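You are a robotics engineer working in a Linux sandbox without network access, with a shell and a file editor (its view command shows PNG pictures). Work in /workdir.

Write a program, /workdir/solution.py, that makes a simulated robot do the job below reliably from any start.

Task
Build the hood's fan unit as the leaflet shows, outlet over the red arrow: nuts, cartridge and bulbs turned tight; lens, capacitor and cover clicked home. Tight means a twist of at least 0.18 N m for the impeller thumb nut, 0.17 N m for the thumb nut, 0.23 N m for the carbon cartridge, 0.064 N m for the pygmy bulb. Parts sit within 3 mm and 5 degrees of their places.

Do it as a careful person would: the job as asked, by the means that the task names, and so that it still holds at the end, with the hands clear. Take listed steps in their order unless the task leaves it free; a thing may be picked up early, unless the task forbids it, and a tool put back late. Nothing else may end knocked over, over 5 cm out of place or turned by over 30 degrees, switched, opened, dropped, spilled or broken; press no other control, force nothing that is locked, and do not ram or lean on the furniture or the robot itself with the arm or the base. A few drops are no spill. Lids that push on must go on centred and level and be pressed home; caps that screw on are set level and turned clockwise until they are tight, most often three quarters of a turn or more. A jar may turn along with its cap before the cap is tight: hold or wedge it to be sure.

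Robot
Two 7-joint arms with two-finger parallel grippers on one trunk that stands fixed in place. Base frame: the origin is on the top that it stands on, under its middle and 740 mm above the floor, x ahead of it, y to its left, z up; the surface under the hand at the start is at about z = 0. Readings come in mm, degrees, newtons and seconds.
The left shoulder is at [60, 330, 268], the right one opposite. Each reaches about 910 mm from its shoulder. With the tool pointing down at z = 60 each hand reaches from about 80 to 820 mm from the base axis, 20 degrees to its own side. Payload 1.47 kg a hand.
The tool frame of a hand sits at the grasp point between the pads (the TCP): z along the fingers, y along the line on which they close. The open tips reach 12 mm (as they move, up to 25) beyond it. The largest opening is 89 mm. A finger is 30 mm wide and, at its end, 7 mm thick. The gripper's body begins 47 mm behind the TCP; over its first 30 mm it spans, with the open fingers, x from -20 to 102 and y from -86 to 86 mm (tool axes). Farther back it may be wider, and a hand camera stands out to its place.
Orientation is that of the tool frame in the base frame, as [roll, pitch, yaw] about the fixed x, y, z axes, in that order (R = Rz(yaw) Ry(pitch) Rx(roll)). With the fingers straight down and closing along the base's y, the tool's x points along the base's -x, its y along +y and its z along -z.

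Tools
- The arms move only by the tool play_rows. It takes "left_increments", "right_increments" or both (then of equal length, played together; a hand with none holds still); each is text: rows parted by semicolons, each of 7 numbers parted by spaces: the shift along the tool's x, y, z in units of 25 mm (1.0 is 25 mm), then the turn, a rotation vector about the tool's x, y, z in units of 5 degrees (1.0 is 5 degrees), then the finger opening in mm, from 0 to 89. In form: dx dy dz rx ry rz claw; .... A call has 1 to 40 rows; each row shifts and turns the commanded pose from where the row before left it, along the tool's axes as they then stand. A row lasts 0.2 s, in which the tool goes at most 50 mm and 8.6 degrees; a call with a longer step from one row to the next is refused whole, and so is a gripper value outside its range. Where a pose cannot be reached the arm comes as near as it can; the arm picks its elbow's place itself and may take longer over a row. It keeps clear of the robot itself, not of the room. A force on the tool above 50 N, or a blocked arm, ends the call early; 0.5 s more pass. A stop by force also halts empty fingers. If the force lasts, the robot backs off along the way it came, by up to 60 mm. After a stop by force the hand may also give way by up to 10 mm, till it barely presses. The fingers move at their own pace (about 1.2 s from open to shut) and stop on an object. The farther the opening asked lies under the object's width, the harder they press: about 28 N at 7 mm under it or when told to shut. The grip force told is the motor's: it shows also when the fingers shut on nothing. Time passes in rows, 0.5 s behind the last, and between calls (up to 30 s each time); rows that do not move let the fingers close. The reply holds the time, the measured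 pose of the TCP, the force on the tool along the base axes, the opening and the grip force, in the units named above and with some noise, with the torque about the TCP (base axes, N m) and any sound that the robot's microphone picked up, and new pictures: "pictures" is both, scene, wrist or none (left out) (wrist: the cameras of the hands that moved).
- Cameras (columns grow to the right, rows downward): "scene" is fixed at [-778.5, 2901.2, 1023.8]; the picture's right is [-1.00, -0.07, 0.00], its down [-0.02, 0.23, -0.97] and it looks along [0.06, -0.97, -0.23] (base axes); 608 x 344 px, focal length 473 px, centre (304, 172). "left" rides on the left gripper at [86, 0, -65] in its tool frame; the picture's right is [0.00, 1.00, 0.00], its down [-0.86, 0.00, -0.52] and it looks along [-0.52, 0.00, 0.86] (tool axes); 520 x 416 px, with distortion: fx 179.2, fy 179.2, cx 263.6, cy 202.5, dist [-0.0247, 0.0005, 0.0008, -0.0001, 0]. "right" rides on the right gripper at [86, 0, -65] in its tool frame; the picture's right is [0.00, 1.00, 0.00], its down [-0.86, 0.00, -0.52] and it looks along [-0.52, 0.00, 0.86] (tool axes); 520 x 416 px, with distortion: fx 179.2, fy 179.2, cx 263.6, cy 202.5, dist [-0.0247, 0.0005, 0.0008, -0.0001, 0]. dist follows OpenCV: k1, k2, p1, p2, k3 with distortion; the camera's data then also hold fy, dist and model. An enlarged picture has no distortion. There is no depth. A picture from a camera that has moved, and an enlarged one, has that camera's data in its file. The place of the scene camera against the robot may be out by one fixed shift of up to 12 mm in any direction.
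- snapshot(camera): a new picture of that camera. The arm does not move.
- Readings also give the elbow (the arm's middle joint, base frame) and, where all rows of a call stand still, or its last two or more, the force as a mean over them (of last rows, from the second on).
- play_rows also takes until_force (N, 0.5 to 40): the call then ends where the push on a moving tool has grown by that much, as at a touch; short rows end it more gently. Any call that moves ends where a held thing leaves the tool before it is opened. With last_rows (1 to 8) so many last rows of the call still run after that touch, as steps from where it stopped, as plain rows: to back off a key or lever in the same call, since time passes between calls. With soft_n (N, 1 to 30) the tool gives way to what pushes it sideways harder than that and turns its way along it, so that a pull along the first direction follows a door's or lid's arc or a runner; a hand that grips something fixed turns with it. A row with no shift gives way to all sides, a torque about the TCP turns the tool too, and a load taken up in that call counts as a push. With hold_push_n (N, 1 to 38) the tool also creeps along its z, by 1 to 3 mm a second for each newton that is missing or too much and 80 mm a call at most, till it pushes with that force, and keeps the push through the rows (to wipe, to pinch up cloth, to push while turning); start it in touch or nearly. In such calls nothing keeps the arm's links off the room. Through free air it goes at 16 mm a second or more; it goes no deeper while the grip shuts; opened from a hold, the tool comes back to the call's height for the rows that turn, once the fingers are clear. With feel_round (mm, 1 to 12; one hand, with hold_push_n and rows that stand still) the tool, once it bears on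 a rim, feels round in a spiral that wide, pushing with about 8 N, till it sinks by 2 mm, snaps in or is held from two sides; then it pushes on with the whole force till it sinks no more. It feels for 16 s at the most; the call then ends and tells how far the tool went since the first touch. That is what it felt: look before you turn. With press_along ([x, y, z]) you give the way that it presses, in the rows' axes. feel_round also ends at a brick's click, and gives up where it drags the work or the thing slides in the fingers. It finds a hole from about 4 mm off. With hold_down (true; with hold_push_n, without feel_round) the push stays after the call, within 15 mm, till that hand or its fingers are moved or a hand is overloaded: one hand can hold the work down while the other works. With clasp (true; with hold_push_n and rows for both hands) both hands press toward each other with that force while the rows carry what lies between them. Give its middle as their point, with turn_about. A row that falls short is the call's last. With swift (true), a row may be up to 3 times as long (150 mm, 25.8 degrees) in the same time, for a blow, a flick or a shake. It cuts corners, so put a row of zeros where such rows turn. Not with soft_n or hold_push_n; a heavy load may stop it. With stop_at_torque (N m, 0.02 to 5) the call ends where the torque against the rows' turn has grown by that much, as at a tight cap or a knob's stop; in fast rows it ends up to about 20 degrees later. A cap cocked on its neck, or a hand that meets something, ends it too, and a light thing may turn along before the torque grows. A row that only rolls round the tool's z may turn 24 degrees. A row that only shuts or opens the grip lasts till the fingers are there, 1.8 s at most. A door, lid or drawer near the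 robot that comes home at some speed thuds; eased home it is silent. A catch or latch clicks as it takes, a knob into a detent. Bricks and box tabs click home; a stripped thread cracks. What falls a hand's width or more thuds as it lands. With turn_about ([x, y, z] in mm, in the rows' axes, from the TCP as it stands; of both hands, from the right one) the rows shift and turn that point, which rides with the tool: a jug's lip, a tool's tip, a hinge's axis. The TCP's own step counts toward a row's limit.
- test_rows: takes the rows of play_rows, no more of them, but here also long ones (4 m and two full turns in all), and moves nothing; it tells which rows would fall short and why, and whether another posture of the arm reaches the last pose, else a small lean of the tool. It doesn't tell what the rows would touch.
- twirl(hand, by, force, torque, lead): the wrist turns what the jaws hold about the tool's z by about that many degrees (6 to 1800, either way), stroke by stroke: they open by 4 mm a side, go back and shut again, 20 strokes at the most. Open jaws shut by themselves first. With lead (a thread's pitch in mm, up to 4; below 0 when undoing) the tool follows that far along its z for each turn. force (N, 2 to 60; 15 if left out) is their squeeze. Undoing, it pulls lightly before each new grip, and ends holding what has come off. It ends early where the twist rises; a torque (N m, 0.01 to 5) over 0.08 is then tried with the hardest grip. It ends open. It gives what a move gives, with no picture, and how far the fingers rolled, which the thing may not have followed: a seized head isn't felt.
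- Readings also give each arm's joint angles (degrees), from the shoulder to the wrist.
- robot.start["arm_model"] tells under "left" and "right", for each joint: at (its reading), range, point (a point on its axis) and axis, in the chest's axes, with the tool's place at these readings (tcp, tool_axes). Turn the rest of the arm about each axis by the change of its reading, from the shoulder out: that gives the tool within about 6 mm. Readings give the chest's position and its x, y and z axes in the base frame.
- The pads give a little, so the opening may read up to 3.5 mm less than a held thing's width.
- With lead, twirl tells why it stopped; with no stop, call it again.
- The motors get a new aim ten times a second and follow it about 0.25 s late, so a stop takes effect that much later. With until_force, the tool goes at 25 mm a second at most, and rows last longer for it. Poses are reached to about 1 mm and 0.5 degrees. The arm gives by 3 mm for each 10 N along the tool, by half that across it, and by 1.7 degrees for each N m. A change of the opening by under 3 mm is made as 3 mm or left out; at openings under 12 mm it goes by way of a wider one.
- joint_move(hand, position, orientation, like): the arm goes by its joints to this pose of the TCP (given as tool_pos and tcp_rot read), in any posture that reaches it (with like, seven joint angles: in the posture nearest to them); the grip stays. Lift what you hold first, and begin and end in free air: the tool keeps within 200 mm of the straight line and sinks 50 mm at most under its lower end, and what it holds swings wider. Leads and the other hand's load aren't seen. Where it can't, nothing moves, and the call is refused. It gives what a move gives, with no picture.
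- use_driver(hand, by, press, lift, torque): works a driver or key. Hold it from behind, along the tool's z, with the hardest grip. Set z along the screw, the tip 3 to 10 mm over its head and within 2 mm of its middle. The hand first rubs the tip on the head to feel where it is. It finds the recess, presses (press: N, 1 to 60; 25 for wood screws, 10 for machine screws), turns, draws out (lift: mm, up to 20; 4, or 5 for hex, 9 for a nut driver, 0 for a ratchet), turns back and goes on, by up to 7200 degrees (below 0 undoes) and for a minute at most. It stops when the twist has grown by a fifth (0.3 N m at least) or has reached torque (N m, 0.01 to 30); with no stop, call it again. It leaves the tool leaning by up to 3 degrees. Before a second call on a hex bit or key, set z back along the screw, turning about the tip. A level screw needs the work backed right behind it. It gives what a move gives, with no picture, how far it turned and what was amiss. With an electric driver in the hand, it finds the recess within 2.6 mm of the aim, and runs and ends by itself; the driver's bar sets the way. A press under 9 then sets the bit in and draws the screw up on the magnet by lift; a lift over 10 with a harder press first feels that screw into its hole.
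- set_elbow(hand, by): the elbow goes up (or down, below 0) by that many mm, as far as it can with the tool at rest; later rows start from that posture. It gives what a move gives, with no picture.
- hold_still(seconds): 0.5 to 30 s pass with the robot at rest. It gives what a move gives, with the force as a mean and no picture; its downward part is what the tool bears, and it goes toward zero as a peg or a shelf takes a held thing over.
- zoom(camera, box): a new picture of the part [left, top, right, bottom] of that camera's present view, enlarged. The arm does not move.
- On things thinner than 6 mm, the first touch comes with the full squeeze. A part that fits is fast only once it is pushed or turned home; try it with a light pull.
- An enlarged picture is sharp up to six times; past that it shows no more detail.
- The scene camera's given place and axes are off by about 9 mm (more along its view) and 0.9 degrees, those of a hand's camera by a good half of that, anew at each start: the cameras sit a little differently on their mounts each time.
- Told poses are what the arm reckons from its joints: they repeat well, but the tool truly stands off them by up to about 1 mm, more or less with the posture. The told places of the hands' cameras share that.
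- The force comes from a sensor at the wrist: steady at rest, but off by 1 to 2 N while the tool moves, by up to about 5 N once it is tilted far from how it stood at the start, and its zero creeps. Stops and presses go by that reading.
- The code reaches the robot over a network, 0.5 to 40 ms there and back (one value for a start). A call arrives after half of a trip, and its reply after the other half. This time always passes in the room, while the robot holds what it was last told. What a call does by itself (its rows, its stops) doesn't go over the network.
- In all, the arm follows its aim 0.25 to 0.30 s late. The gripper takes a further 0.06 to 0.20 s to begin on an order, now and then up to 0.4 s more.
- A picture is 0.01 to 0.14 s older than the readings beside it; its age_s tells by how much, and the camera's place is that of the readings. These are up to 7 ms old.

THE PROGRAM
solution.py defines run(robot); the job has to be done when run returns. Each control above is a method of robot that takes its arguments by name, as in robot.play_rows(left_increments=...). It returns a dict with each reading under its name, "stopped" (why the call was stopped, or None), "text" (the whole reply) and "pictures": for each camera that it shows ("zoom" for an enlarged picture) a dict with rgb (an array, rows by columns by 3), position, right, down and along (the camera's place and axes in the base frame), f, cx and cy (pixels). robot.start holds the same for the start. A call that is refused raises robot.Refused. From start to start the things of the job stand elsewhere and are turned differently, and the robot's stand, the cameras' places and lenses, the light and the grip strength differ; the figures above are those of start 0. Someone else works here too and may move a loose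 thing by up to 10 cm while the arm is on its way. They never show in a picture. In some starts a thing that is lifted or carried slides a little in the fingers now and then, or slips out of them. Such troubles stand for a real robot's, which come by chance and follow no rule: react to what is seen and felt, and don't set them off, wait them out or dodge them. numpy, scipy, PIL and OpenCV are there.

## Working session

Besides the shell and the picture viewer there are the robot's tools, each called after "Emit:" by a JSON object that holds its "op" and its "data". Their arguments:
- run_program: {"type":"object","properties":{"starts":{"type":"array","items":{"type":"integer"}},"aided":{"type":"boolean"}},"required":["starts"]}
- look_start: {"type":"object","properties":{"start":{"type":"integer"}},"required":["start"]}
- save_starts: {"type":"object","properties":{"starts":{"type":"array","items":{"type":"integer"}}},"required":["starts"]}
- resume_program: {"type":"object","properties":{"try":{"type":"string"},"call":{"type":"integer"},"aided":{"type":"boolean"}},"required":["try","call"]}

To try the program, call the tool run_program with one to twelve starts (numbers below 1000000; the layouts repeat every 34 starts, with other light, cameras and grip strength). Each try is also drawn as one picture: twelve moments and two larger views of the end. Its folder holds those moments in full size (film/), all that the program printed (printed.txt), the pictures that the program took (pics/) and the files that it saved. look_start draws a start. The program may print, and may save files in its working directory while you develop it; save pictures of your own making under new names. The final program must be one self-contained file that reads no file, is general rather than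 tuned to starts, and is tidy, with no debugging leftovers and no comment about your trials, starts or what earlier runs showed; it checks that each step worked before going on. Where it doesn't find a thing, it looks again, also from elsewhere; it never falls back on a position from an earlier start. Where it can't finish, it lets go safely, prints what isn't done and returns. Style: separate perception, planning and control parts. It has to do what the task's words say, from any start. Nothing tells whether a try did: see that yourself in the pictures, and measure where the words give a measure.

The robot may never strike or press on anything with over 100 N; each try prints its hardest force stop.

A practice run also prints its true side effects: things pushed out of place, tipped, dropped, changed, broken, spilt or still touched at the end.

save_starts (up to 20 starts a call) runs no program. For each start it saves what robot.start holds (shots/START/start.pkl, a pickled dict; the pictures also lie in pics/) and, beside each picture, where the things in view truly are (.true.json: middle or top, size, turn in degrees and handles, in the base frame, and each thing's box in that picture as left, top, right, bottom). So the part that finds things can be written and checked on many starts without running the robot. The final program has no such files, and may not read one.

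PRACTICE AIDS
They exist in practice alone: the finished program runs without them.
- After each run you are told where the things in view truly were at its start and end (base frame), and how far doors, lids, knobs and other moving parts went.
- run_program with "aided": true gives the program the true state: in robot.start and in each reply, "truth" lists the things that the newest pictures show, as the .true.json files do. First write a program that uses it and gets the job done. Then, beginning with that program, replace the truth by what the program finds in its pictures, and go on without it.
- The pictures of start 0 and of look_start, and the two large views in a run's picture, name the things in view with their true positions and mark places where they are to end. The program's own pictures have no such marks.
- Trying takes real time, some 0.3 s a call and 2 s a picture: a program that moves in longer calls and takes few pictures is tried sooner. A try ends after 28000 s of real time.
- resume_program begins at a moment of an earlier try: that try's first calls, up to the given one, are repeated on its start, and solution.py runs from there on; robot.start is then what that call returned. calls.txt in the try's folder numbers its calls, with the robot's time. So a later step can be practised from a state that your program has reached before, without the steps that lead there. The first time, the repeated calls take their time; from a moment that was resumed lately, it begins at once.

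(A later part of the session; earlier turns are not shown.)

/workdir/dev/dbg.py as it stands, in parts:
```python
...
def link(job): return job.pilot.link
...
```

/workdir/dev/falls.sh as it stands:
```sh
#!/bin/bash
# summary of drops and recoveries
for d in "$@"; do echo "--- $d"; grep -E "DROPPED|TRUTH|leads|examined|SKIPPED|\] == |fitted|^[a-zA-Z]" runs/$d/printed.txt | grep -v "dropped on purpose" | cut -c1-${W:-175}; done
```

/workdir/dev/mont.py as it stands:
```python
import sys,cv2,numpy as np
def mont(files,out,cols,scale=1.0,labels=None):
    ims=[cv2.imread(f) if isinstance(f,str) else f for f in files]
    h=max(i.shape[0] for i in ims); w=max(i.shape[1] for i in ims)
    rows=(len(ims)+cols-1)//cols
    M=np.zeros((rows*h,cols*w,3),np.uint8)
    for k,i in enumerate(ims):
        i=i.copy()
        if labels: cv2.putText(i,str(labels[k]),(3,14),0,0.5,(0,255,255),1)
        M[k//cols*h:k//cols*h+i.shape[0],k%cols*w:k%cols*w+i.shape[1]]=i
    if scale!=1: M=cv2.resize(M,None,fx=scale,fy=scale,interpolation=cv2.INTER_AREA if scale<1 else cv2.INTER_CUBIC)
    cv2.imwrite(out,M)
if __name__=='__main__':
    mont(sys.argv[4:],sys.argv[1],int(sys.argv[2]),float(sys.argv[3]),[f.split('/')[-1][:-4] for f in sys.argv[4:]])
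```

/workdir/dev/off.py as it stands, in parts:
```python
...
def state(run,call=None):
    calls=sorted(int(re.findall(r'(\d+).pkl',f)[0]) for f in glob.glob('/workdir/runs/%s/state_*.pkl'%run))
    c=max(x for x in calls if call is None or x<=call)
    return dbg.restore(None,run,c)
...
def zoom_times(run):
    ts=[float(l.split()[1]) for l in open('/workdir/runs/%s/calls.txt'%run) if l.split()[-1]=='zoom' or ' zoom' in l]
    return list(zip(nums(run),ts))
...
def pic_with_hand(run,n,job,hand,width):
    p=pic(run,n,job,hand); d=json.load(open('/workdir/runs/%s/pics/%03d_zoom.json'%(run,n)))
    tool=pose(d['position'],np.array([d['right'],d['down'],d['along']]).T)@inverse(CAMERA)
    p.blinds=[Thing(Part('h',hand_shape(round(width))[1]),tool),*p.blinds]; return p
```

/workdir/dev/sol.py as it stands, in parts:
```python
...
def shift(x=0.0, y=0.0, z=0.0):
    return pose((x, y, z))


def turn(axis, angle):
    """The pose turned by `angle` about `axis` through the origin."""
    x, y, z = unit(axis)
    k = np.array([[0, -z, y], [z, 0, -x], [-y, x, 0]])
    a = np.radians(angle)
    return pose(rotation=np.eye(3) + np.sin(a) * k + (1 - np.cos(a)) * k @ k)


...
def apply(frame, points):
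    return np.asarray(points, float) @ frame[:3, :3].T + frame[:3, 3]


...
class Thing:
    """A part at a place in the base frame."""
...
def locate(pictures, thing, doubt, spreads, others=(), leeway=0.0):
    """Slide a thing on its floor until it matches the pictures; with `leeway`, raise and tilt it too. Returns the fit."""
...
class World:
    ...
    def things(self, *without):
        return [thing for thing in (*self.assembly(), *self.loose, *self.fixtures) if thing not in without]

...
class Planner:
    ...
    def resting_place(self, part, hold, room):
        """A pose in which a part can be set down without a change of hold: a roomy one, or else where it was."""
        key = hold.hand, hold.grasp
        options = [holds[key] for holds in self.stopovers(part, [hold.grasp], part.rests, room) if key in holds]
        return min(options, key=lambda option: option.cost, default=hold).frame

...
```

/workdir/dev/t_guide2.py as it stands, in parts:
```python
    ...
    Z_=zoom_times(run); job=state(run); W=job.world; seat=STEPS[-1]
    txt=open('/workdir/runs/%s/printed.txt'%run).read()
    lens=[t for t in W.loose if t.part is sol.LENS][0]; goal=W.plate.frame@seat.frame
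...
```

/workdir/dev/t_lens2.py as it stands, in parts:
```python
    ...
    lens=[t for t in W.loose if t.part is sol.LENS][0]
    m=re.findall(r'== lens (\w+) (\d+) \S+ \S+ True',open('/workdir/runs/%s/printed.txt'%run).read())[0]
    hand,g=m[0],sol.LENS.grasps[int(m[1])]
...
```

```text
truly, at the start (base frame, mm): fan plate middle [326.0, 397.0, 60.0], turned -87.0 degrees; rubber grommet middle [151.0, 421.0, 5.0], turned -22.0 degrees; rubber grommet middle [340.0, 733.0, 5.0], turned 21.0 degrees; rubber grommet middle [355.0, 665.0, 5.0], turned 177.0 degrees; fan motor middle [65.0, 654.0, 30.0], turned -24.0 degrees; impeller middle [236.0, 823.0, 18.0], turned -77.0 degrees; fan housing middle [484.0, 704.0, 45.0], turned -91.0 degrees; fan guard middle [304.0, 115.0, 11.0], turned -88.0 degrees; impeller thumb nut middle [226.0, 713.0, 14.0], turned -85.0 degrees; thumb nut middle [236.0, -48.0, 9.0], turned 20.0 degrees; thumb nut middle [411.0, -19.0, 9.0], turned -110.0 degrees; carbon cartridge middle [472.0, 149.0, 20.0], turned -82.0 degrees; pygmy bulb middle [513.0, 394.0, 13.0], turned 79.0 degrees; pygmy bulb middle [329.0, 594.0, 13.0], turned 103.0 degrees; lamp lens middle [62.0, 125.0, 25.0], turned -85.0 degrees; capacitor middle [506.0, 12.0, 12.0], turned 97.0 degrees
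truly, at the end (base frame, mm): fan plate middle [326.0, 397.0, 60.0], turned -87.0 degrees; rubber grommet middle [332.0, 474.0, 17.0], turned -99.0 degrees; rubber grommet middle [335.0, 412.0, 17.0], turned -153.0 degrees; rubber grommet middle [387.0, 446.0, 17.0], turned -55.0 degrees; impeller middle [351.0, 443.0, 78.0], turned -74.0 degrees; fan housing middle [358.0, 445.0, 57.0], turned -87.0 degrees; fan guard middle [350.0, 444.0, 113.0], turned 93.0 degrees; impeller thumb nut middle [351.0, 444.0, 82.0], turned 176.0 degrees; thumb nut middle [356.0, 355.0, 115.0], turned 172.0 degrees; thumb nut middle [346.0, 532.0, 115.0], turned 49.0 degrees; carbon cartridge middle [350.0, 444.0, 126.0], turned 4.0 degrees; pygmy bulb middle [325.0, 285.0, 51.0], turned 138.0 degrees; pygmy bulb middle [395.0, 289.0, 51.0], turned 162.0 degrees; lamp lens middle [360.0, 287.0, 50.0], turned -87.0 degrees; capacitor middle [238.0, 362.0, 38.0], turned 135.0 degrees; terminal cover middle [231.0, 482.0, 23.0], turned 93.0 degrees
 1525] sighted []
[978 1525] sighted [('capacitor', 0.72, 437.0, -0.0), ('capacitor', 0.67, 437.0, -0.0)]
[978 1525] sighted []
[981 1531] confirm capacitor [-2.35  1.5 ] 0.796 147 0.035
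[981 1531] ends capacitor [np.float32(-0.038740396), np.float32(1.2851014)] 1.0
[981 1531] == capacitor left 5 1.103 2.646 True
[984 1539] confirm capacitor [1.68 0.17] 0.889 108 0.0
[986 1543] confirm capacitor [ 0.49 -0.08] 0.824 108 0.017
[988 1546] gripped [ 0.05 -0.27 -0.76] 24.3 24.8 22.8 [ 1.5 -0.1 -0.2]
[989 1546] confirm capacitor [-0.31  0.5 ] 0.91 67 0.0
[993 1554] in hand [-0.27 -0.12 -1.27] [ 0.45 -2.81 -0.16] 0.951 61
[994 1554] plate [-0.24  1.92  1.29] [ 0.   -0.    0.32] 0.85 912
[997 1558] pushed 3 [-0.18 -0.06 12.99] [ 0.9  0.7 -0.1]
[999 1578] HEARD ['heard: snap']
[999 1578] pushed 8 [-0.08 -1.26  0.09] [ 3.7  2.8 -2.3]
[1003 1581] on guide 0 [-0.36 -0.15  0.11] [-0.  0.  0.] 0.9 100
[1003 1581] fitted capacitor True True [-0.36 -0.15  0.11]
[1003 1581] #### SAVED before lens real 2972 cpu 194 mem 353
[1006 1586] no glide True
[1010 1598] confirm lens [ 1.23 -0.79] 0.787 676 0.0
[1010 1598] ends lens [np.float32(0.38091993), np.float32(0.54079604)] 0.623
[1010 1598] no glide True
[1016 1607] confirm lens [0.31 0.34] 0.737 612 0.0
[1016 1607] ends lens [np.float32(0.37021732), np.float32(0.54699945)] 1.458
[1016 1607] == lens right 14 1.112 1.076 False
[1016 1607] no glide True
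[1022 1625] confirm lens [ 0.07 -0.75] 0.748 634 0.0
[1024 1628] confirm lens [-0.05 -0.24] 0.698 676 0.0
[1026 1632] gripped [0.64 0.55 0.58] 76.0 76 24.1 [ 1.2 -1.4  2. ]
[1027 1632] confirm lens [-0.1   0.08] 0.701 600 0.0
[1031 1641] in hand [0.13 0.16 1.23] [-0.11 -3.81 -0.44] 0.879 602
[1033 1645] set down 0.308
[1036 1648] == lens left 17 3.063 3.045 True
[1039 1655] no glide True
[1043 1663] confirm lens [-0.37  0.75] 0.72 332 0.0
[1045 1666] confirm lens [ 0.36 -0.08] 0.646 383 0.0
[1047 1670] gripped [ 0.18 -0.13  0.55] 49.9 50 24.5 [1.3 0.4 1.8]
[1048 1670] confirm lens [-0.26 -0.48] 0.561 389 0.008
[1052 1676] in hand [-1.65 -0.33  0.35] [-0.41  1.83 -0.29] 0.947 376
[1053 1676] plate [ 0.26 -0.45  0.44] [-0.   0.  -0.2] 0.883 2208
[1055 1686] pushed 3 [-0.37 -0.14  0.73] [ 1.4 -0.1  0. ]
[1063 1700] HEARD ['heard: snap']
[1063 1700] pressed 30.0 [ 1.16  0.09 -1.52] [0.8 0.8 1.2] True
[1067 1703] on guide 0 [-1.2  -1.13 -4.46] [-0.  0. -0.] 0.919 357
[1067 1703] fitted lens True True [-1.2  -1.13 -4.46]
The fan unit is built.
[1070 1709] END real 3124 cpu 214 mem 353

start 200: the program ran to its end; ended at 1057 s after 627 calls; force stops 0; side effects: none; picture: runs/042_start200/film.png
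truly, at the start (base frame, mm): fan plate middle [345.0, 181.0, 60.0], turned -90.0 degrees; rubber grommet middle [325.0, 426.0, 5.0], turned -133.0 degrees; rubber grommet middle [143.0, 299.0, 5.0], turned 17.0 degrees; rubber grommet middle [102.0, 213.0, 5.0], turned 121.0 degrees; fan motor middle [198.0, 418.0, 30.0], turned 12.0 degrees; impeller middle [239.0, 581.0, 18.0], turned -41.0 degrees; fan housing middle [453.0, 463.0, 45.0], turned -82.0 degrees; fan guard middle [304.0, -87.0, 11.0], turned -90.0 degrees; impeller thumb nut middle [420.0, 665.0, 14.0], turned 27.0 degrees; thumb nut middle [419.0, -317.0, 9.0], turned -80.0 degrees; thumb nut middle [83.0, -117.0, 9.0], turned 94.0 degrees; carbon cartridge middle [469.0, -73.0, 20.0], turned -92.0 degrees; pygmy bulb middle [528.0, 255.0, 33.0], turned -102.0 degrees; pygmy bulb middle [516.0, 200.0, 33.0], turned -102.0 degrees; lamp lens middle [433.0, -236.0, 38.0], turned -90.0 degrees; capacitor middle [587.0, -185.0, 12.0], turned -132.0 degrees
truly, at the end (base frame, mm): fan plate middle [345.0, 181.0, 60.0], turned -90.0 degrees; rubber grommet middle [409.0, 226.0, 17.0], turned -176.0 degrees; rubber grommet middle [143.0, 299.0, 5.0], turned 17.0 degrees; rubber grommet middle [102.0, 213.0, 5.0], turned 121.0 degrees; fan motor middle [198.0, 418.0, 30.0], turned 12.0 degrees; impeller middle [239.0, 581.0, 18.0], turned -41.0 degrees; fan housing middle [453.0, 463.0, 45.0], turned -82.0 degrees; fan guard middle [304.0, -87.0, 11.0], turned -90.0 degrees; impeller thumb nut middle [420.0, 665.0, 14.0], turned 27.0 degrees; thumb nut middle [419.0, -317.0, 9.0], turned -80.0 degrees; thumb nut middle [83.0, -117.0, 9.0], turned 94.0 degrees; carbon cartridge middle [469.0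, -73.0, 20.0], turned -92.0 degrees; pygmy bulb middle [528.0, 255.0, 33.0], turned -102.0 degrees; pygmy bulb middle [516.0, 200.0, 33.0], turned -102.0 degrees; lamp lens middle [433.0, -236.0, 38.0], turned -90.0 degrees; capacitor middle [587.0, -185.0, 12.0], turned -132.0 degrees
EFUSED joint_move was refused: it found no way there; nothing moved
[511 876] examined 3 0.927 [143.2  299.35   4.5 ] 0.0 0
[511 876] confirm motor [ 0.05 -0.03] 0.918 1033 0.075
[511 876] confirm grommet [ 0.16 -0.14] 1.0 243 0.092
[511 876] confirm grommet [ 0.86 -1.5 ] 1.0 215 0.073
[511 876] sighted []
[511 876] sighted []
[511 876] sighted []
[511 876] == grommet 2 right 6 69.591 9.256 True
[514 888] confirm grommet [-1.61  0.94] 1.0 53 0.142
grommet 2: the right arm did not get through: out of reach
[525 897] REFUSED joint_move was refused: it found no way there; nothing moved
[527 904] no glide True
[540 916] leads [(0.51, [144.0, 298.0, 5.0], 0, 18)]
[541 927] no glide True
[551 947] examined 3 0.927 [143.   299.42   4.5 ] 0.0 0
[551 947] confirm motor [-0.16  0.24] 0.943 843 0.045
[551 947] confirm grommet [0.19 0.4 ] 0.638 243 0.082
[551 947] confirm grommet [ 0.95 -1.07] 0.667 219 0.075
[551 947] sighted []
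[551 947] sighted []
[551 947] sighted []
[551 947] == grommet 2 right 5 74.72 6.156 True
[552 947] test_rows (row 9: the arm would meet the other arm; short by 1.0 mm and 3.0 degrees; another posture of the arm reaches the last pose)
[552 947] no glide False
[556 963] test_rows (row 6: the arm would meet the robot's body; short by 6.0 mm and 0.0 degrees; no clear posture reaches the last pose from here)
[556 963] no glide False
grommet 2: the right arm found no way down
[558 964] REFUSED joint_move was refused: it found no way there; nothing moved
[560 970] no glide True
[579 990] leads [(0.91, [144.0, 298.0, 4.0], 0, 22), (0.51, [104.0, 214.0, 11.0], 33, 16)]
[580 1003] no glide True
[580 1003] REFUSED joint_move was refused: it found no way there; nothing moved
[591 1022] examined 3 0.927 [142.79 299.46   4.5 ] 0.0 0
[591 1022] confirm motor [ 0.2  -0.22] 0.932 1037 0.084
[591 1022] confirm grommet [-0.27 -0.43] 1.0 243 0.107
[591 1022] confirm grommet [ 1.28 -1.61] 1.0 214 0.111
[591 1022] sighted []
[591 1022] sighted []
[591 1022] sighted []
[591 1022] == grommet 2 left 6 71.595 9.558 True
[593 1033] REFUSED joint_move was refused: it found no way there; nothing moved
[595 1039] no glide True
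[599 1047] confirm grommet [0.25 0.18] 1.0 60 0.209
grommet 2: the left arm did not get through: out of reach
Giving up: the grommet 2 couldn't be fitted
Not done: grommet 2, grommet 3, motor, impeller, impeller nut, housing, guard, thumb nut 1, thumb nut 2, cartridge, bulb 1, bulb 2, cover, capacitor, lens
[605 1057] END real 1542 cpu 270 mem 356

start 202: the program ran to its end; ended at 1469 s after 912 calls; force stops 0; side effects: none; picture: runs/042_start202/film.png
truly, at the start (base frame, mm): fan plate middle [280.0, -232.0, 60.0], turned -1.0 degrees; rubber grommet middle [232.0, 291.0, 5.0], turned -180.0 degrees; rubber grommet middle [541.0, -11.0, 5.0], turned 67.0 degrees; rubber grommet middle [470.0, -105.0, 5.0], turned 148.0 degrees; fan motor middle [333.0, -20.0, 30.0], turned -123.0 degrees; impeller middle [257.0, 154.0, 18.0], turned -73.0 degrees; fan housing middle [534.0, 192.0, 45.0], turned 21.0 degrees; fan guard middle [504.0, -624.0, 11.0], turned 10.0 degrees; impeller thumb nut middle [302.0, 311.0, 14.0], turned -172.0 degrees; thumb nut middle [280.0, -467.0, 9.0], turned -149.0 degrees; thumb nut middle [333.0, -521.0, 9.0], turned 111.0 degrees; carbon cartridge middle [482.0, -443.0, 20.0], turned -85.0 degrees; pygmy bulb middle [499.0, -320.0, 13.0], turned -6.0 degrees; pygmy bulb middle [447.0, 3.0, 13.0], turned -8.0 degrees; lamp lens middle [86.0, -503.0, 25.0], turned -62.0 degrees; capacitor middle [202.0, -407.0, 12.0], turned 175.0 degrees
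truly, at the end (base frame, mm): fan plate middle [301.0, -244.0, 60.0], turned -4.0 degrees; rubber grommet middle [288.0, -233.0, 17.0], turned 24.0 degrees; rubber grommet middle [225.0, -228.0, 17.0], turned -172.0 degrees; rubber grommet middle [261.0, -176.0, 17.0], turned 20.0 degrees; fan motor middle [265.0, -218.0, 51.0], turned -126.0 degrees; impeller middle [258.0, -213.0, 78.0], turned -7.0 degrees; fan housing middle [258.0, -207.0, 57.0], turned -4.0 degrees; fan guard middle [259.0, -213.0, 113.0], turned -4.0 degrees; impeller thumb nut middle [258.0, -213.0, 82.0], turned 18.0 degrees; thumb nut middle [169.0, -206.0, 115.0], turned -95.0 degrees; thumb nut middle [347.0, -219.0, 115.0], turned 100.0 degrees; carbon cartridge middle [259.0, -213.0, 126.0], turned 86.0 degrees; pygmy bulb middle [412.0, -259.0, 51.0], turned -138.0 degrees; pygmy bulb middle [417.0, -189.0, 51.0], turned -93.0 degrees; lamp lens middle [415.0, -224.0, 50.0], turned 176.0 degrees; capacitor middle [324.0, -336.0, 38.0], turned -41.0 degrees
tor [ 0.13 -0.04] 0.766 145 0.0
[798 1296] confirm capacitor [-1.9   0.13] 0.841 145 0.0
[801 1301] gripped [0.41 0.13 0.11] 24.8 24.8 22.6 [-1.5  0.3 -0.1]
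[802 1301] confirm capacitor [-0.51 -0.11] 0.905 84 0.0
[806 1308] in hand [-0.02  0.16  0.09] [-0.37  0.36  0.05] 0.952 84
[810 1314] set down 0.122
[813 1317] == capacitor right 3 1.252 1.055 True
[816 1322] confirm capacitor [2.26 1.28] 0.743 136 0.009
[819 1326] confirm capacitor [ 0.07 -0.25] 0.788 137 0.017
[821 1330] gripped [-0.55  0.22  0.01] 24.5 24.8 27.4 [-0.8  0.3 -0.5]
[822 1330] confirm capacitor [-0.31 -0.35] 0.728 81 0.041
[826 1337] in hand [ 0.27  0.16 -0.46] [-0.06 -0.27 -0.24] 0.869 84
[827 1337] plate [ 0.25  0.67 -0.14] [ 0.  -0.  -0.3] 0.874 1556
[830 1343] pushed 3 [ 0.31 -0.    2.58] [-1.4  0.   0.4]
[838 1355] HEARD ['heard: snap']
[838 1355] pressed 30.0 [0.64 0.09 0.69] [-2.   0.5  1.3] True
[842 1358] on guide 0 [ 0.44 -0.38  0.58] [-0.  0. -0.] 0.922 102
[842 1358] fitted capacitor True True [ 0.44 -0.38  0.58]
[842 1358] #### SAVED before lens real 2750 cpu 137 mem 363
[845 1361] confirm lens [0.07 0.13] 0.6 669 0.007
[845 1361] ends lens [np.float32(0.35410118), np.float32(0.54238653)] 0.979
[845 1361] == lens right 19 1.108 1.063 False
[846 1361] test_rows (row 15: joint 1, 2 at its end (1 is at the shoulder); short by 19.0 mm and 7.0 degrees; another posture of the arm reaches the last pose)
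[846 1361] no glide False
[852 1386] confirm lens [0.13 0.84] 0.839 676 0.0
[854 1389] confirm lens [0.53 0.24] 0.597 519 0.007
[856 1393] gripped [-0.96 -0.7  -0.09] 76.0 76 23.0 [-1.5 -0.6 -0.1]
[857 1393] confirm lens [0.87 0.78] 0.682 354 0.0
[858 1395] no glide True
[864 1404] in hand [ 1.74 -0.75 -1.09] [0.   0.08 0.01] 0.815 353
[866 1408] set down 0.217
[869 1410] == lens right 16 3.046 3.12 True
[872 1415] confirm lens [0.32 0.53] 1.025 660 0.007
[875 1419] confirm lens [-0.02  0.05] 1.056 576 0.0
[877 1423] gripped [-0.    0.67 -0.65] 50.0 50 23.0 [-0.3  0.8 -0.2]
[878 1423] confirm lens [-0.12 -0.04] 1.062 550 0.0
[882 1432] in hand [-0.04  0.26  0.77] [0.07 0.42 0.08] 0.739 551
[883 1432] plate [ 0.3   0.05 -1.02] [-0.    0.    0.17] 0.808 3055
[886 1442] pushed 3 [0.65 0.45 1.52] [-1.  1.  0.]
[895 1459] HEARD ['heard: snap']
[895 1459] pressed 30.0 [0.12 0.43 0.68] [-1.4  0.5  0.8] True
[899 1462] on guide 0 [-0.39  0.    0.34] [-0.  0. -0.] 0.993 334
[899 1462] fitted lens True True [-0.39  0.    0.34]
The fan unit is built.
[902 1469] END real 2904 cpu 159 mem 363

start 203: the program ran to its end; ended at 1430 s after 901 calls; force stops 0; side effects: none; picture: runs/042_start203/film.png
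truly, at the start (base frame, mm): fan plate middle [337.0, 109.0, 60.0], turned -91.0 degrees; rubber grommet middle [138.0, 96.0, 5.0], turned -91.0 degrees; rubber grommet middle [181.0, 65.0, 5.0], turned -126.0 degrees; rubber grommet middle [309.0, 433.0, 5.0], turned 151.0 degrees; fan motor middle [337.0, 335.0, 30.0], turned -91.0 degrees; impeller middle [168.0, 494.0, 18.0], turned -87.0 degrees; fan housing middle [473.0, 375.0, 45.0], turned -90.0 degrees; fan guard middle [281.0, -167.0, 11.0], turned -91.0 degrees; impeller thumb nut middle [210.0, 368.0, 14.0], turned 53.0 degrees; thumb nut middle [317.0, -385.0, 9.0], turned -26.0 degrees; thumb nut middle [152.0, -236.0, 9.0], turned 58.0 degrees; carbon cartridge middle [484.0, -155.0, 20.0], turned -90.0 degrees; pygmy bulb middle [507.0, 247.0, 13.0], turned 180.0 degrees; pygmy bulb middle [506.0, 150.0, 33.0], turned -93.0 degrees; lamp lens middle [487.0, -316.0, 25.0], turned 12.0 degrees; capacitor middle [526.0, -32.0, 12.0], turned 162.0 degrees
truly, at the end (base frame, mm): fan plate middle [336.0, 109.0, 60.0], turned -91.0 degrees; rubber grommet middle [347.0, 185.0, 17.0], turned 71.0 degrees; rubber grommet middle [402.0, 153.0, 17.0], turned 77.0 degrees; rubber grommet middle [346.0, 123.0, 17.0], turned 72.0 degrees; fan motor middle [360.0, 146.0, 51.0], turned 148.0 degrees; impeller middle [366.0, 154.0, 78.0], turned -106.0 degrees; fan housing middle [372.0, 153.0, 57.0], turned -91.0 degrees; fan guard middle [366.0, 154.0, 113.0], turned -91.0 degrees; impeller thumb nut middle [365.0, 153.0, 82.0], turned 118.0 degrees; thumb nut middle [364.0, 64.0, 115.0], turned -24.0 degrees; thumb nut middle [366.0, 242.0, 115.0], turned -63.0 degrees; carbon cartridge middle [366.0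, 154.0, 126.0], turned -1.0 degrees; pygmy bulb middle [398.0, -4.0, 51.0], turned 120.0 degrees; pygmy bulb middle [328.0, -3.0, 51.0], turned 1.0 degrees; lamp lens middle [363.0, -4.0, 50.0], turned 89.0 degrees; capacitor middle [246.0, 80.0, 38.0], turned 160.0 degrees
tor [ 0.5  -0.37] 0.848 145 0.043
[791 1268] gripped [-0.43  1.47  0.11] 24.9 24.8 24.6 [ 0.  -0.3  0.2]
[792 1268] confirm capacitor [0.5  0.78] 0.798 84 0.064
[796 1274] in hand [-0.36  0.32 -0.28] [-0.45  1.19  0.13] 0.94 83
[799 1280] set down 0.686
[802 1282] == capacitor right 6 1.005 1.251 True
[805 1286] confirm capacitor [ 1.43 -1.23] 0.821 145 0.052
[808 1290] confirm capacitor [-0.46 -0.36] 0.833 144 0.052
[810 1294] gripped [ 0.55  0.44 -0.59] 24.9 24.8 27.1 [0.1 0.  0.2]
[811 1294] confirm capacitor [-0.35 -0.23] 0.905 63 0.062
[815 1301] in hand [0.55 0.18 1.01] [-0.57 -0.59 -0.33] 0.839 62
[816 1301] plate [-0.61 -0.06 -0.14] [ 0.   -0.   -0.04] 0.876 1505
[819 1306] pushed 3 [ 0.01 -0.2   3.52] [ 0.6  0.3 -0.1]
[827 1320] HEARD ['heard: snap']
[827 1320] pressed 30.0 [0.07 0.61 0.71] [ 0.6 -0.5  1.2] True
[831 1322] on guide 0 [ 0.58 -0.46  0.22] [ 0. -0.  0.] 0.949 99
[831 1322] fitted capacitor True True [ 0.58 -0.46  0.22]
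[831 1322] #### SAVED before lens real 2613 cpu 160 mem 361
[834 1326] confirm lens [-0.79  0.34] 0.73 650 0.007
[834 1326] ends lens [np.float32(0.35776615), np.float32(0.47973037)] -0.15
[837 1328] confirm lens [0.09 0.27] 0.844 634 0.022
[837 1328] ends lens [np.float32(0.35546827), np.float32(0.4831233)] -0.37
[840 1331] confirm lens [0.09 0.32] 1.048 676 0.007
[840 1331] ends lens [np.float32(0.4174533), np.float32(0.4160638)] -1.37
[840 1331] == lens right 12 1.099 1.067 False
[843 1351] confirm lens [-0.11 -0.17] 0.784 610 0.0
[847 1356] confirm lens [0.05 0.18] 0.789 663 0.0
[849 1360] gripped [-0.29 -0.07 -0.02] 75.9 76 22.3 [0.  0.  0.8]
[850 1360] confirm lens [-0.45  0.3 ] 0.745 599 0.007
[854 1368] in hand [-0.31  0.65  0.63] [-0.17 -0.06  0.07] 0.739 599
[857 1373] set down -0.12
[860 1376] == lens right 10 3.038 3.083 True
[863 1380] confirm lens [ 0.53 -0.55] 0.773 478 0.0
[866 1384] confirm lens [-0.47 -0.43] 0.893 576 0.0
[868 1388] gripped [0.57 0.41 0.04] 50.1 50 23.1 [ 0.  -0.2  0.7]
[869 1388] confirm lens [ 0.32 -0.01] 0.777 606 0.0
[873 1395] in hand [-0.01 -0.47 -0.29] [0.13 0.24 0.06] 0.788 610
[874 1395] plate [ 0.41 -0.48 -0.04] [ 0.   -0.   -0.15] 0.85 2850
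[878 1407] pushed 3 [-0.05  0.08  0.72] [-0.4  0.2  0.9]
[886 1420] HEARD ['heard: snap']
[886 1420] pressed 30.0 [ 0.74  0.4  -0.74] [-0.2 -0.6  1.9] True
[890 1423] on guide 0 [-0.    0.58 -0.52] [-0.  0.  0.] 1.029 345
[890 1423] fitted lens True True [-0.    0.58 -0.52]
The fan unit is built.
[893 1430] END real 2764 cpu 178 mem 361

start 227: the program ran to its end; ended at 1608 s after 1002 calls; force stops 0; side effects: none; picture: runs/042_start227/film.png
truly, at the start (base frame, mm): fan plate middle [293.0, 244.0, 60.0], turned -87.0 degrees; rubber grommet middle [344.0, 505.0, 5.0], turned 29.0 degrees; rubber grommet middle [219.0, 482.0, 5.0], turned 168.0 degrees; fan motor middle [76.0, 450.0, 30.0], turned 166.0 degrees; impeller middle [200.0, 659.0, 18.0], turned 96.0 degrees; fan housing middle [488.0, 550.0, 45.0], turned 107.0 degrees; fan guard middle [167.0, -38.0, 11.0], turned -175.0 degrees; impeller thumb nut middle [320.0, 701.0, 14.0], turned -112.0 degrees; thumb nut middle [536.0, -152.0, 9.0], turned -46.0 degrees; thumb nut middle [339.0, 7.0, 9.0], turned -174.0 degrees; carbon cartridge middle [429.0, -34.0, 20.0], turned -90.0 degrees; pygmy bulb middle [471.0, 384.0, 33.0], turned -94.0 degrees; pygmy bulb middle [472.0, 256.0, 13.0], turned -21.0 degrees; lamp lens middle [419.0, -145.0, 38.0], turned -90.0 degrees; capacitor middle [472.0, 128.0, 12.0], turned 100.0 degrees; terminal cover middle [466.0, 199.0, 11.0], turned -95.0 degrees
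truly, at the end (base frame, mm): fan plate middle [296.0, 253.0, 60.0], turned -87.0 degrees; rubber grommet middle [357.0, 302.0, 17.0], turned -98.0 degrees; rubber grommet middle [301.0, 331.0, 17.0], turned 82.0 degrees; impeller middle [321.0, 300.0, 78.0], turned 110.0 degrees; fan housing middle [328.0, 300.0, 57.0], turned -86.0 degrees; fan guard middle [321.0, 300.0, 113.0], turned -87.0 degrees; impeller thumb nut middle [321.0, 300.0, 82.0], turned 58.0 degrees; thumb nut middle [326.0, 211.0, 115.0], turned -115.0 degrees; thumb nut middle [316.0, 389.0, 115.0], turned 126.0 degrees; carbon cartridge middle [321.0, 300.0, 126.0], turned 7.0 degrees; pygmy bulb middle [365.0, 145.0, 51.0], turned 34.0 degrees; pygmy bulb middle [296.0, 141.0, 51.0], turned 128.0 degrees; lamp lens middle [330.0, 143.0, 50.0], turned -86.0 degrees; capacitor middle [208.0, 218.0, 38.0], turned -98.0 degrees; terminal cover middle [200.0, 338.0, 23.0], turned -88.0 degrees
3 -1.02] 0.841 290
[889 1417] on guide 9 [-2.07  0.19  0.73] [-0.28  2.42 -1.02] 0.852 290
[889 1417] on guide 16 [-2.04  0.19  0.75] [-0.27  2.31 -1.01] 0.845 290
[889 1417] fitted cover False True [-2.1   0.21  0.72]
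[891 1422] REFUSED joint_move was refused: it found no way there; nothing moved
[893 1429] no glide True
[899 1441] HEARD ['heard: snap']
[899 1441] pressed 30.0 [0.08 0.14 0.19] [-1.1 -0.6  4.5] True
[903 1444] on guide 0 [-0.1  -0.   -1.39] [-0. -0. -0.] 1.0 120
[903 1444] fitted cover True True [-0.1  -0.   -1.39]
[903 1444] #### SAVED before capacitor real 2794 cpu 145 mem 361
[906 1450] no glide True
[910 1458] confirm capacitor [-1.69 -0.75] 0.788 146 0.0
[910 1458] ends capacitor [np.float32(1.2142835), np.float32(1.4094627)] -1.0
[910 1458] == capacitor left 6 4.628 1.977 True
[913 1466] no glide True
[917 1474] confirm capacitor [ 1.62 -0.14] 0.862 145 0.043
[919 1477] confirm capacitor [ 0.06 -1.46] 0.868 144 0.052
[922 1482] gripped [ 0.9  -0.43 -0.49] 24.8 24.8 28.0 [-0.3  0.2  1.1]
[923 1482] confirm capacitor [ 1.09 -0.33] 0.667 63 0.053
[927 1489] in hand [ 0.91  0.12 -0.05] [-0.23 -0.9   0.01] 0.754 65
[928 1489] plate [ 0.34 -0.69  0.73] [-0.    0.    0.12] 0.871 1585
[931 1495] pushed 3 [-0.37 -0.04 -0.86] [-3.1 -1.1  2. ]
[937 1507] no glide True
[943 1525] HEARD ['heard: snap']
[943 1525] pressed 30.0 [0.48 1.08 0.25] [ 0.5 -0.9  0.7] True
[947 1528] on guide 0 [-0.5  -0.16  1.15] [ 0. -0.  0.] 0.922 102
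[947 1528] fitted capacitor True True [-0.5  -0.16  1.15]
[947 1528] #### SAVED before lens real 2891 cpu 151 mem 361
[950 1537] no glide True
[954 1545] confirm lens [ 1.24 -0.05] 0.755 661 0.0
[954 1545] ends lens [np.float32(0.5604069), np.float32(0.32170868)] 1.0
[954 1545] == lens right 5 2.667 3.387 True
[957 1554] no glide True
[961 1561] confirm lens [-1.86  0.45] 0.736 663 0.0
[963 1564] confirm lens [-0.08 -0.18] 0.797 676 0.0
[965 1568] gripped [ 0.09 -0.21  0.38] 50.0 50 22.7 [ 0.  -0.3  0.4]
[966 1568] confirm lens [ 0.14 -0.14] 0.81 628 0.0
[970 1573] in hand [-0.07  0.05 -0.07] [-0.01 -0.26 -0.03] 0.882 628
[971 1573] plate [-1.58 -0.16 -0.34] [ 0.   -0.   -0.02] 0.782 2557
[973 1583] pushed 3 [-0.32  0.18  0.88] [ 0.3 -0.1 -0.2]
[983 1598] HEARD ['heard: snap']
[983 1598] pressed 30.0 [ 0.17  1.02 -0.54] [-0.6 -0.7  1.9] True
[987 1600] on guide 0 [ 0.14  0.1  -0.5 ] [-0.  0. -0.] 1.042 344
[987 1600] fitted lens True True [ 0.14  0.1  -0.5 ]
The fan unit is built.
[990 1608] END real 2978 cpu 157 mem 361
```

```bash
cd /workdir; python dev/mont.py v/a.png 4 0.75 runs/042_start179/f_c07{64,67,69,73}*lens* runs/042_start223/f_c08{87,90,94,98}*lens* $(ls runs/042_start179/f_c0777*lens* | head -1) $(ls runs/042_start223/f_c0902*lens* | head -1) $(ls runs/042_start184/f_c0806*lens* | head -2) | tail -1; awk '/SAVED before lens/{p=1} p' runs/042_start184/printed.txt | cut -c1-150 | head -12
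```

```text
[718 1106] #### SAVED before lens real 2366 cpu 106 mem 359
[720 1108] REFUSED joint_move was refused: it found no way there; nothing moved
[722 1114] no glide True
[726 1121] confirm lens [0.19 0.22] 0.612 676 0.0
[726 1121] ends lens [np.float32(0.3915205), np.float32(0.5688939)] -0.842
[726 1121] == lens left 12 1.403 1.078 False
[729 1138] confirm lens [0.22 0.14] 0.729 619 0.0
[732 1142] confirm lens [-0.37 -0.17] 0.702 664 0.007
[734 1146] gripped [0.75 0.27 0.78] 75.8 76 22.3 [0.8 1.2 2.2]
[735 1146] confirm lens [0.76 0.4 ] 0.644 600 0.0
[738 1149] STOPPED stopped in row 4 (left hand): the held thing left the tool; the commanded pose is now the measured one
lens: the left arm did not get through: stopped in row 4 (left hand): the held thing left the tool; the commanded pose is now the measured one
```

View /workdir/v/a.png

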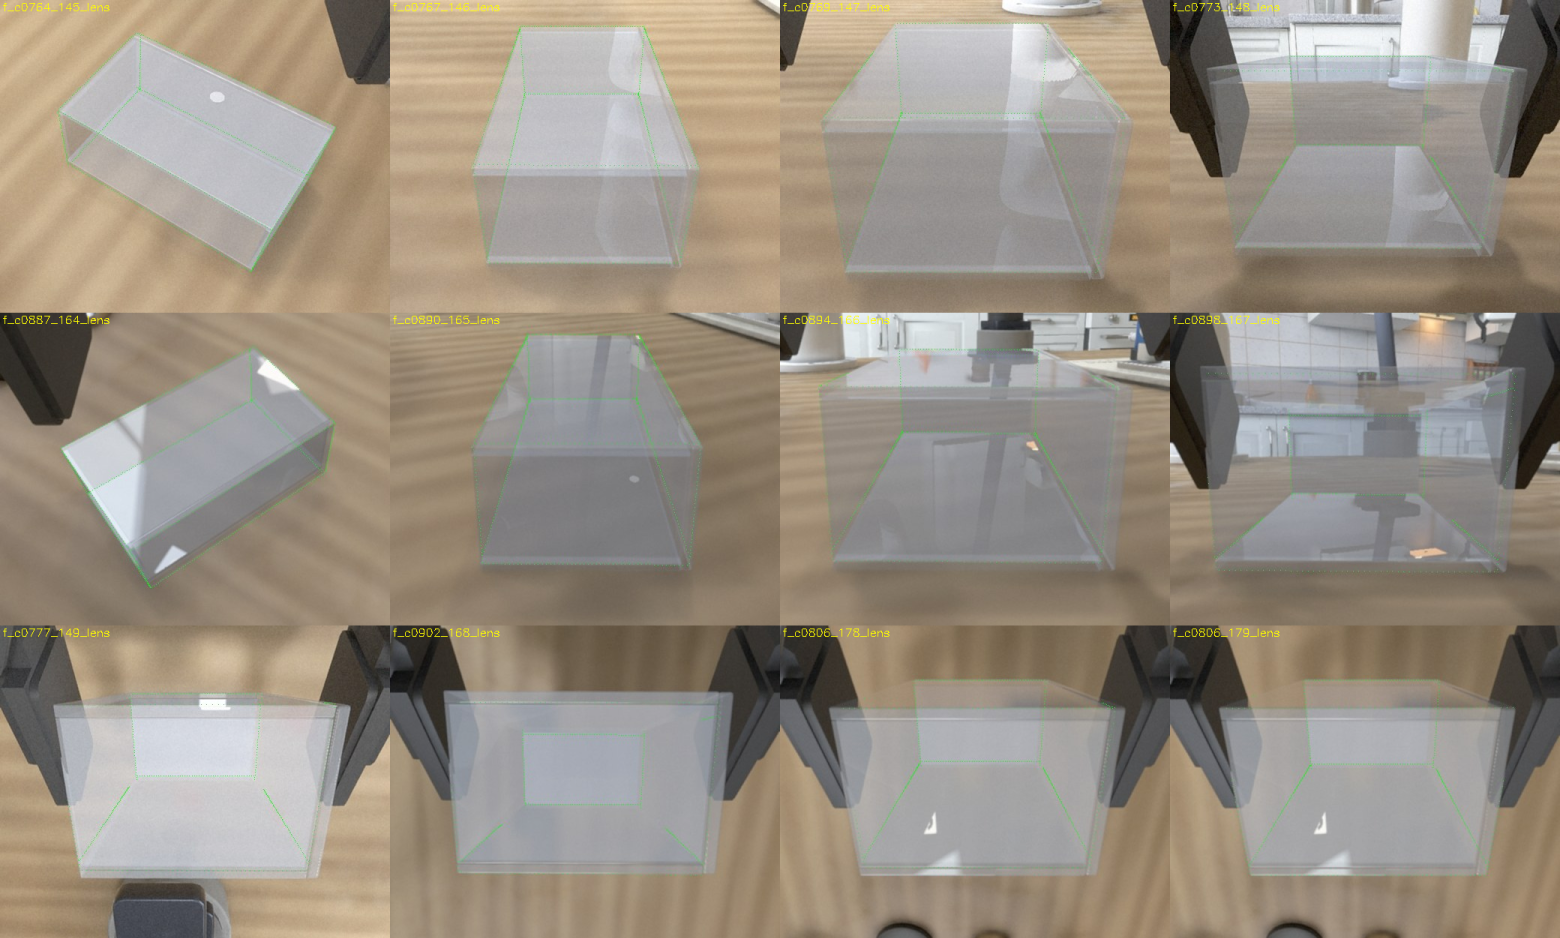

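```bash
cd /workdir/dev; cat > t_lens3.py <<'E'
from off import *
import sys,re
class C2(Block):
    wall=3.2; top=3.6; mode='far'
    def edges(self, eye):
        found = []
        for points, tangents in super().edges(eye):
            local = apply(self.back, points)
            faces = np.sign(local) * (np.abs(local) > self.half - 0.01)
            far = (faces * apply(self.back, eye) < self.half).all(1)
            inner=points-np.c_[faces[:,:2]*self.wall,np.maximum(faces[:,2],0)*self.top]
            if self.mode=='far': found.append((np.where(far[:,None],inner,points),tangents))
            elif self.mode=='both': found+= [(points[~far],tangents[~far]),(inner,tangents)]
            elif self.mode=='seam':
                seam=points-np.c_[0*faces[:,:2],np.maximum(faces[:,2],0)*self.top]; k=(~far)&(faces[:,2]>0)
                found+= [(np.where(far[:,None],inner,points),tangents),(seam[k],tangents[k])]
            elif self.mode=='bothseam':
                seam=points-np.c_[0*faces[:,:2],np.maximum(faces[:,2],0)*self.top]; k=(~far)&(faces[:,2]>0)
                found+= [(points[~far],tangents[~far]),(inner,tangents),(seam[k],tangents[k])]
        return found
C=C2((50,130),0,76); sol.LENS.shape.solids[0]=C
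V=[('far',0,0),('far',3.2,0),('far',3.2,3.6),('far',3,4),('both',3,4),('seam',3,4),('bothseam',3,4)]
R=[];SU=[]; rng=np.random.default_rng(0)
for run in sys.argv[1:]:
    job=state(run); W=job.world; T0=job.pilot.link.readings['clock']
    if len(W.mounted)<15: continue
    lens=[t for t in W.loose if t.part is sol.LENS][0]
    txt=open('/workdir/runs/%s/printed.txt'%run).read().split('SAVED before lens')[1]
    head=txt.split('gripped')[0]
    if 'where it was' in head or 'lens:' in head: continue
    ev=float(re.findall(r'ends lens .*\] (\S+)',head)[-1]); hand,gi=re.findall(r'== lens (\w+) (\d+)',head)[0]; g=sol.LENS.grasps[int(gi)]
    fr=lens.frame if ev>0 else lens.frame@shift(z=76)@turn(X,180)
    t1=float(re.findall(r'\[\d+ (\d+)\] == lens',txt)[0]); t2=float(re.findall(r'\[\d+ (\d+)\] gripped',txt)[0])
    ns=[n for n,t in zoom_times(run) if t1+0.6<t<t2+0.7][-3:]
    ps=[pic_with_hand(run,n,job,hand,w) for n,w in zip(ns,(g.opening,g.opening,g.width))]
    row=[];su=[]
    offs=[shift(*rng.normal(0,1.8,2)) for _ in range(3)]
    for C.mode,C.wall,C.top in V:
        th=Thing(sol.LENS,fr); sol.locate(ps[:2],th,5,COARSE,W.things(lens)); f=sol.locate(ps[:2],th,2,CLOSE,W.things(lens)); e=[]
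        for o in offs:
            t=Thing(sol.LENS,o@fr)
            for p,(d,s) in zip(ps,((5,COARSE),(2,CLOSE),(1.5,(2,1.5,*FINE)))): f=sol.locate([p],t,d,s,W.things(lens)); e.append((math.dist(t.middle,th.middle),f.support))
        e=np.array(e); row.append(e[:,0].max()); su.append(e[:,1].min())
    R.append(row); SU.append(su); print(run[4:],gi,np.array(row),np.array(su),flush=True)
print(V); print(np.mean(R,0),np.mean(SU,0))
E
export OMP_NUM_THREADS=1; (timeout 550 python t_lens3.py $(cd ../runs; ls -d 040_*) > /tmp/g0.txt 2>&1 & timeout 550 python t_lens3.py $(cd ../runs; ls -d 042_*) > /tmp/g1.txt 2>&1; wait); cat /tmp/g0.txt /tmp/g1.txt
```

```text
start188 19 [7.48 4.86 3.57 1.8  1.37 1.74 1.35] [0.52 0.5  0.59 0.39 0.47 0.47 0.52]
start190 12 [0.51 0.9  0.85 0.73 0.64 0.75 0.65] [0.49 0.62 0.77 0.74 0.71 0.79 0.74]
start191 14 [0.76 0.67 0.67 1.1  0.65 1.08 0.61] [0.65 0.69 0.85 0.83 0.66 0.88 0.72]
start192 14 [0.85 0.86 0.88 0.86 0.83 0.86 0.84] [0.6  0.71 0.82 0.86 0.78 0.86 0.79]
start195 14 [0.35 0.52 0.55 0.53 0.57 0.55 0.57] [0.5  0.68 0.83 0.84 0.73 0.81 0.69]
start196 14 [0.44 0.44 0.44 0.46 0.48 0.47 0.49] [0.6  0.68 0.82 0.78 0.77 0.83 0.8 ]
start197 12 [0.38 0.35 0.35 0.34 0.36 0.37 0.4 ] [0.5  0.68 0.83 0.83 0.79 0.79 0.76]
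start198 14 [0.88 0.59 0.66 0.5  0.46 0.43 0.43] [0.54 0.6  0.74 0.78 0.69 0.83 0.73]
start199 14 [0.49 0.39 0.43 0.43 0.34 0.42 0.34] [0.64 0.7  0.73 0.73 0.85 0.79 0.88]
[('far', 0, 0), ('far', 3.2, 0), ('far', 3.2, 3.6), ('far', 3, 4), ('both', 3, 4), ('seam', 3, 4), ('bothseam', 3, 4)]
[1.35 1.06 0.93 0.75 0.63 0.74 0.63] [0.56 0.65 0.78 0.75 0.72 0.78 0.74]
start179 15 [5.96 4.85 4.6  4.64 0.91 1.9  0.92] [0.55 0.55 0.78 0.64 0.47 0.43 0.5 ]
start184 12 [0.26 0.72 0.74 0.73 0.64 0.75 0.63] [0.51 0.64 0.78 0.65 0.67 0.71 0.67]
start185 11 [0.9  0.7  0.7  0.74 0.59 0.67 0.52] [0.56 0.72 0.72 0.82 0.68 0.76 0.68]
start186 14 [0.6  0.62 0.62 0.61 0.54 0.58 0.52] [0.69 0.67 0.82 0.84 0.86 0.88 0.89]
start202 19 [2.53 1.98 1.71 1.61 0.9  1.91 0.92] [0.38 0.6  0.66 0.65 0.68 0.77 0.71]
start203 12 [0.51 0.73 0.73 0.73 0.72 0.76 0.75] [0.59 0.75 0.9  0.92 0.8  0.86 0.76]
start223 21 [2.94 2.94 2.69 2.73 1.65 2.65 1.66] [0.33 0.52 0.6  0.48 0.44 0.43 0.47]
start227 5 [0.23 0.24 0.24 0.24 0.22 0.26 0.23] [0.66 0.74 0.74 0.74 0.58 0.7  0.59]
start230 14 [0.23 0.23 0.24 0.24 0.27 0.25 0.29] [0.81 0.7  0.82 0.77 0.76 0.81 0.84]
[('far', 0, 0), ('far', 3.2, 0), ('far', 3.2, 3.6), ('far', 3, 4), ('both', 3, 4), ('seam', 3, 4), ('bothseam', 3, 4)]
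[1.57 1.45 1.36 1.36 0.72 1.08 0.72] [0.56 0.65 0.76 0.72 0.66 0.71 0.68]
```

```bash
cd /workdir; W=150 dev/falls.sh 042_start185 | grep -v "fitted.*True True" | head -120
```

```text
--- 042_start185
[90 82] == grommet 1 left 0 0.056 0.006 True
grommet 1: the left arm did not get through: out of reach
grommet 1: the left arm did not get through: out of reach
grommet 1: the left arm did not get through: out of reach
grommet 1: the left arm did not get through: out of reach
grommet 1: the left arm did not get through: out of reach
grommet 1: the left arm did not get through: out of reach
grommet 1: the left arm did not get through: out of reach
grommet 1: the left arm did not get through: out of reach
grommet 1: the left arm did not get through: out of reach
grommet 1: the left arm did not get through: out of reach
grommet 1: the left arm did not get through: out of reach
[199 262] leads [(0.84, [372.0, 381.0, 5.0], 0, 18), (0.53, [216.0, 296.0, 15.0], 22, 18)]
[208 282] examined 3 0.822 [372.26 380.82   7.32] 1.304 5
[208 282] == grommet 1 right 0 2.886 0.324 True
[235 325] == grommet 2 right 1 0.434 0.099 True
[257 361] == grommet 3 left 0 0.176 0.01 True
grommet 3: the left arm did not get through: stopped in row 21 (left hand): the held thing left the tool; the commanded pose is now the measured one
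[315 444] leads [(0.73, [364.0, -90.0, 23.0], 88, 28)]
[328 474] examined 3 0.809 [364.39 -90.38  20.9 ] 90.0 0
grommet 3: there is no way to take the grommet
[352 510] leads [(0.73, [364.0, -90.0, 21.0], 90, 28)]
[367 552] examined 3 0.828 [364.69 -90.37  20.9 ] 90.0 0
grommet 3: there is no way to take the grommet
[394 592] leads [(0.8, [365.0, -91.0, 21.0], 90, 28)]
[407 618] examined 3 0.784 [362.88 -90.31  24.84] 91.34 5
[407 618] == grommet 3 left 18 5.888 0.131 False
grommet 3: the fingers missed the grommet
[441 665] leads [(0.79, [364.0, -91.0, 21.0], 90, 28)]
[456 711] examined 3 0.817 [364.51 -90.23  20.9 ] 90.0 0
grommet 3: there is no way to take the grommet
[480 745] leads [(0.86, [364.0, -91.0, 21.0], 90, 28)]
[495 790] examined 3 0.818 [364.53 -90.12  20.9 ] 90.0 0
grommet 3: there is no way to take the grommet
[517 823] leads [(0.85, [364.0, -91.0, 21.0], 90, 28)]
[535 867] examined 3 0.844 [364.66 -90.08  20.9 ] 90.0 0
grommet 3: there is no way to take the grommet
[559 898] leads [(0.84, [364.0, -90.0, 21.0], 90, 28)]
[572 932] examined 3 0.804 [363.42 -90.62  23.72] 89.257 5
grommet 3: there is no way to take the grommet
[598 970] leads [(0.85, [364.0, -90.0, 21.0], 90, 28)]
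[617 1013] examined 3 0.857 [363.6  -90.24  22.95] 91.102 5
[617 1013] == grommet 3 right 18 10.517 0.079 False
grommet 3: the fingers missed the grommet
[651 1069] leads [(0.75, [363.0, -88.0, 21.0], 90, 28)]
[670 1119] examined 3 0.74 [363.03 -89.08  20.9 ] 90.0 0
grommet 3: there is no way to take the grommet
[694 1154] leads [(0.84, [363.0, -88.0, 21.0], 90, 28), (0.55, [406.0, -164.0, 24.0], 0, 2)]
[707 1183] examined 3 0.776 [362.88 -88.62  20.9 ] 90.0 0
[707 1183] == grommet 3 left 19 9.57 0.006 False
[748 1236] leads [(0.88, [377.0, 380.0, 5.0], 0, 27)]
[762 1263] examined 3 0.813 [376.96 379.32   7.42] 0.484 5
[762 1263] == grommet 3 left 0 0.149 0.015 True
[799 1330] == motor right 11 0.0 0.004 True
motor: the motor isn't where it was
[830 1381] == motor left 11 0.015 0.001 True
[854 1423] == impeller right 1 0.0 0.002 True
[878 1467] == impeller nut left 0 0.0 2.488 True
[959 1599] == housing left 0 0.001 3.961 True
[981 1634] == guard right 30 5.388 0.002 True
[1006 1676] == thumb nut 1 right 0 0.0 0.009 True
[1082 1809] == thumb nut 2 right 0 0.057 0.004 True
thumb nut 2: the thumb nut slipped out
[1112 1837] leads [(0.91, [239.0, -670.0, 8.0], 0, 32), (0.4, [251.0, -763.0, 31.0], 94, 14)]
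[1121 1853] examined 3 0.942 [ 239.4  -670.01    8.4 ] 0.0 0
[1121 1853] == thumb nut 2 right 1 0.01 0.004 True
[1207 1992] == cartridge right 0 0.086 0.006 True
[1243 2038] == bulb 1 right 0 0.029 0.707 True
[1302 2136] == bulb 2 right 9 1.046 1.002 False
[1319 2165] == bulb 2 right 3 1.227 1.009 True
[1378 2250] == cover right 6 7.357 4.004 True
[1412 2309] == capacitor right 8 2.79 1.0 False
[1431 2342] == capacitor left 3 1.328 1.302 True
capacitor: the left arm did not get through: out of reach
[1488 2445] fitted capacitor False True [-1.84  0.05  0.41]
[1505 2480] == lens right 11 3.019 3.011 True
The fan unit is built.
```

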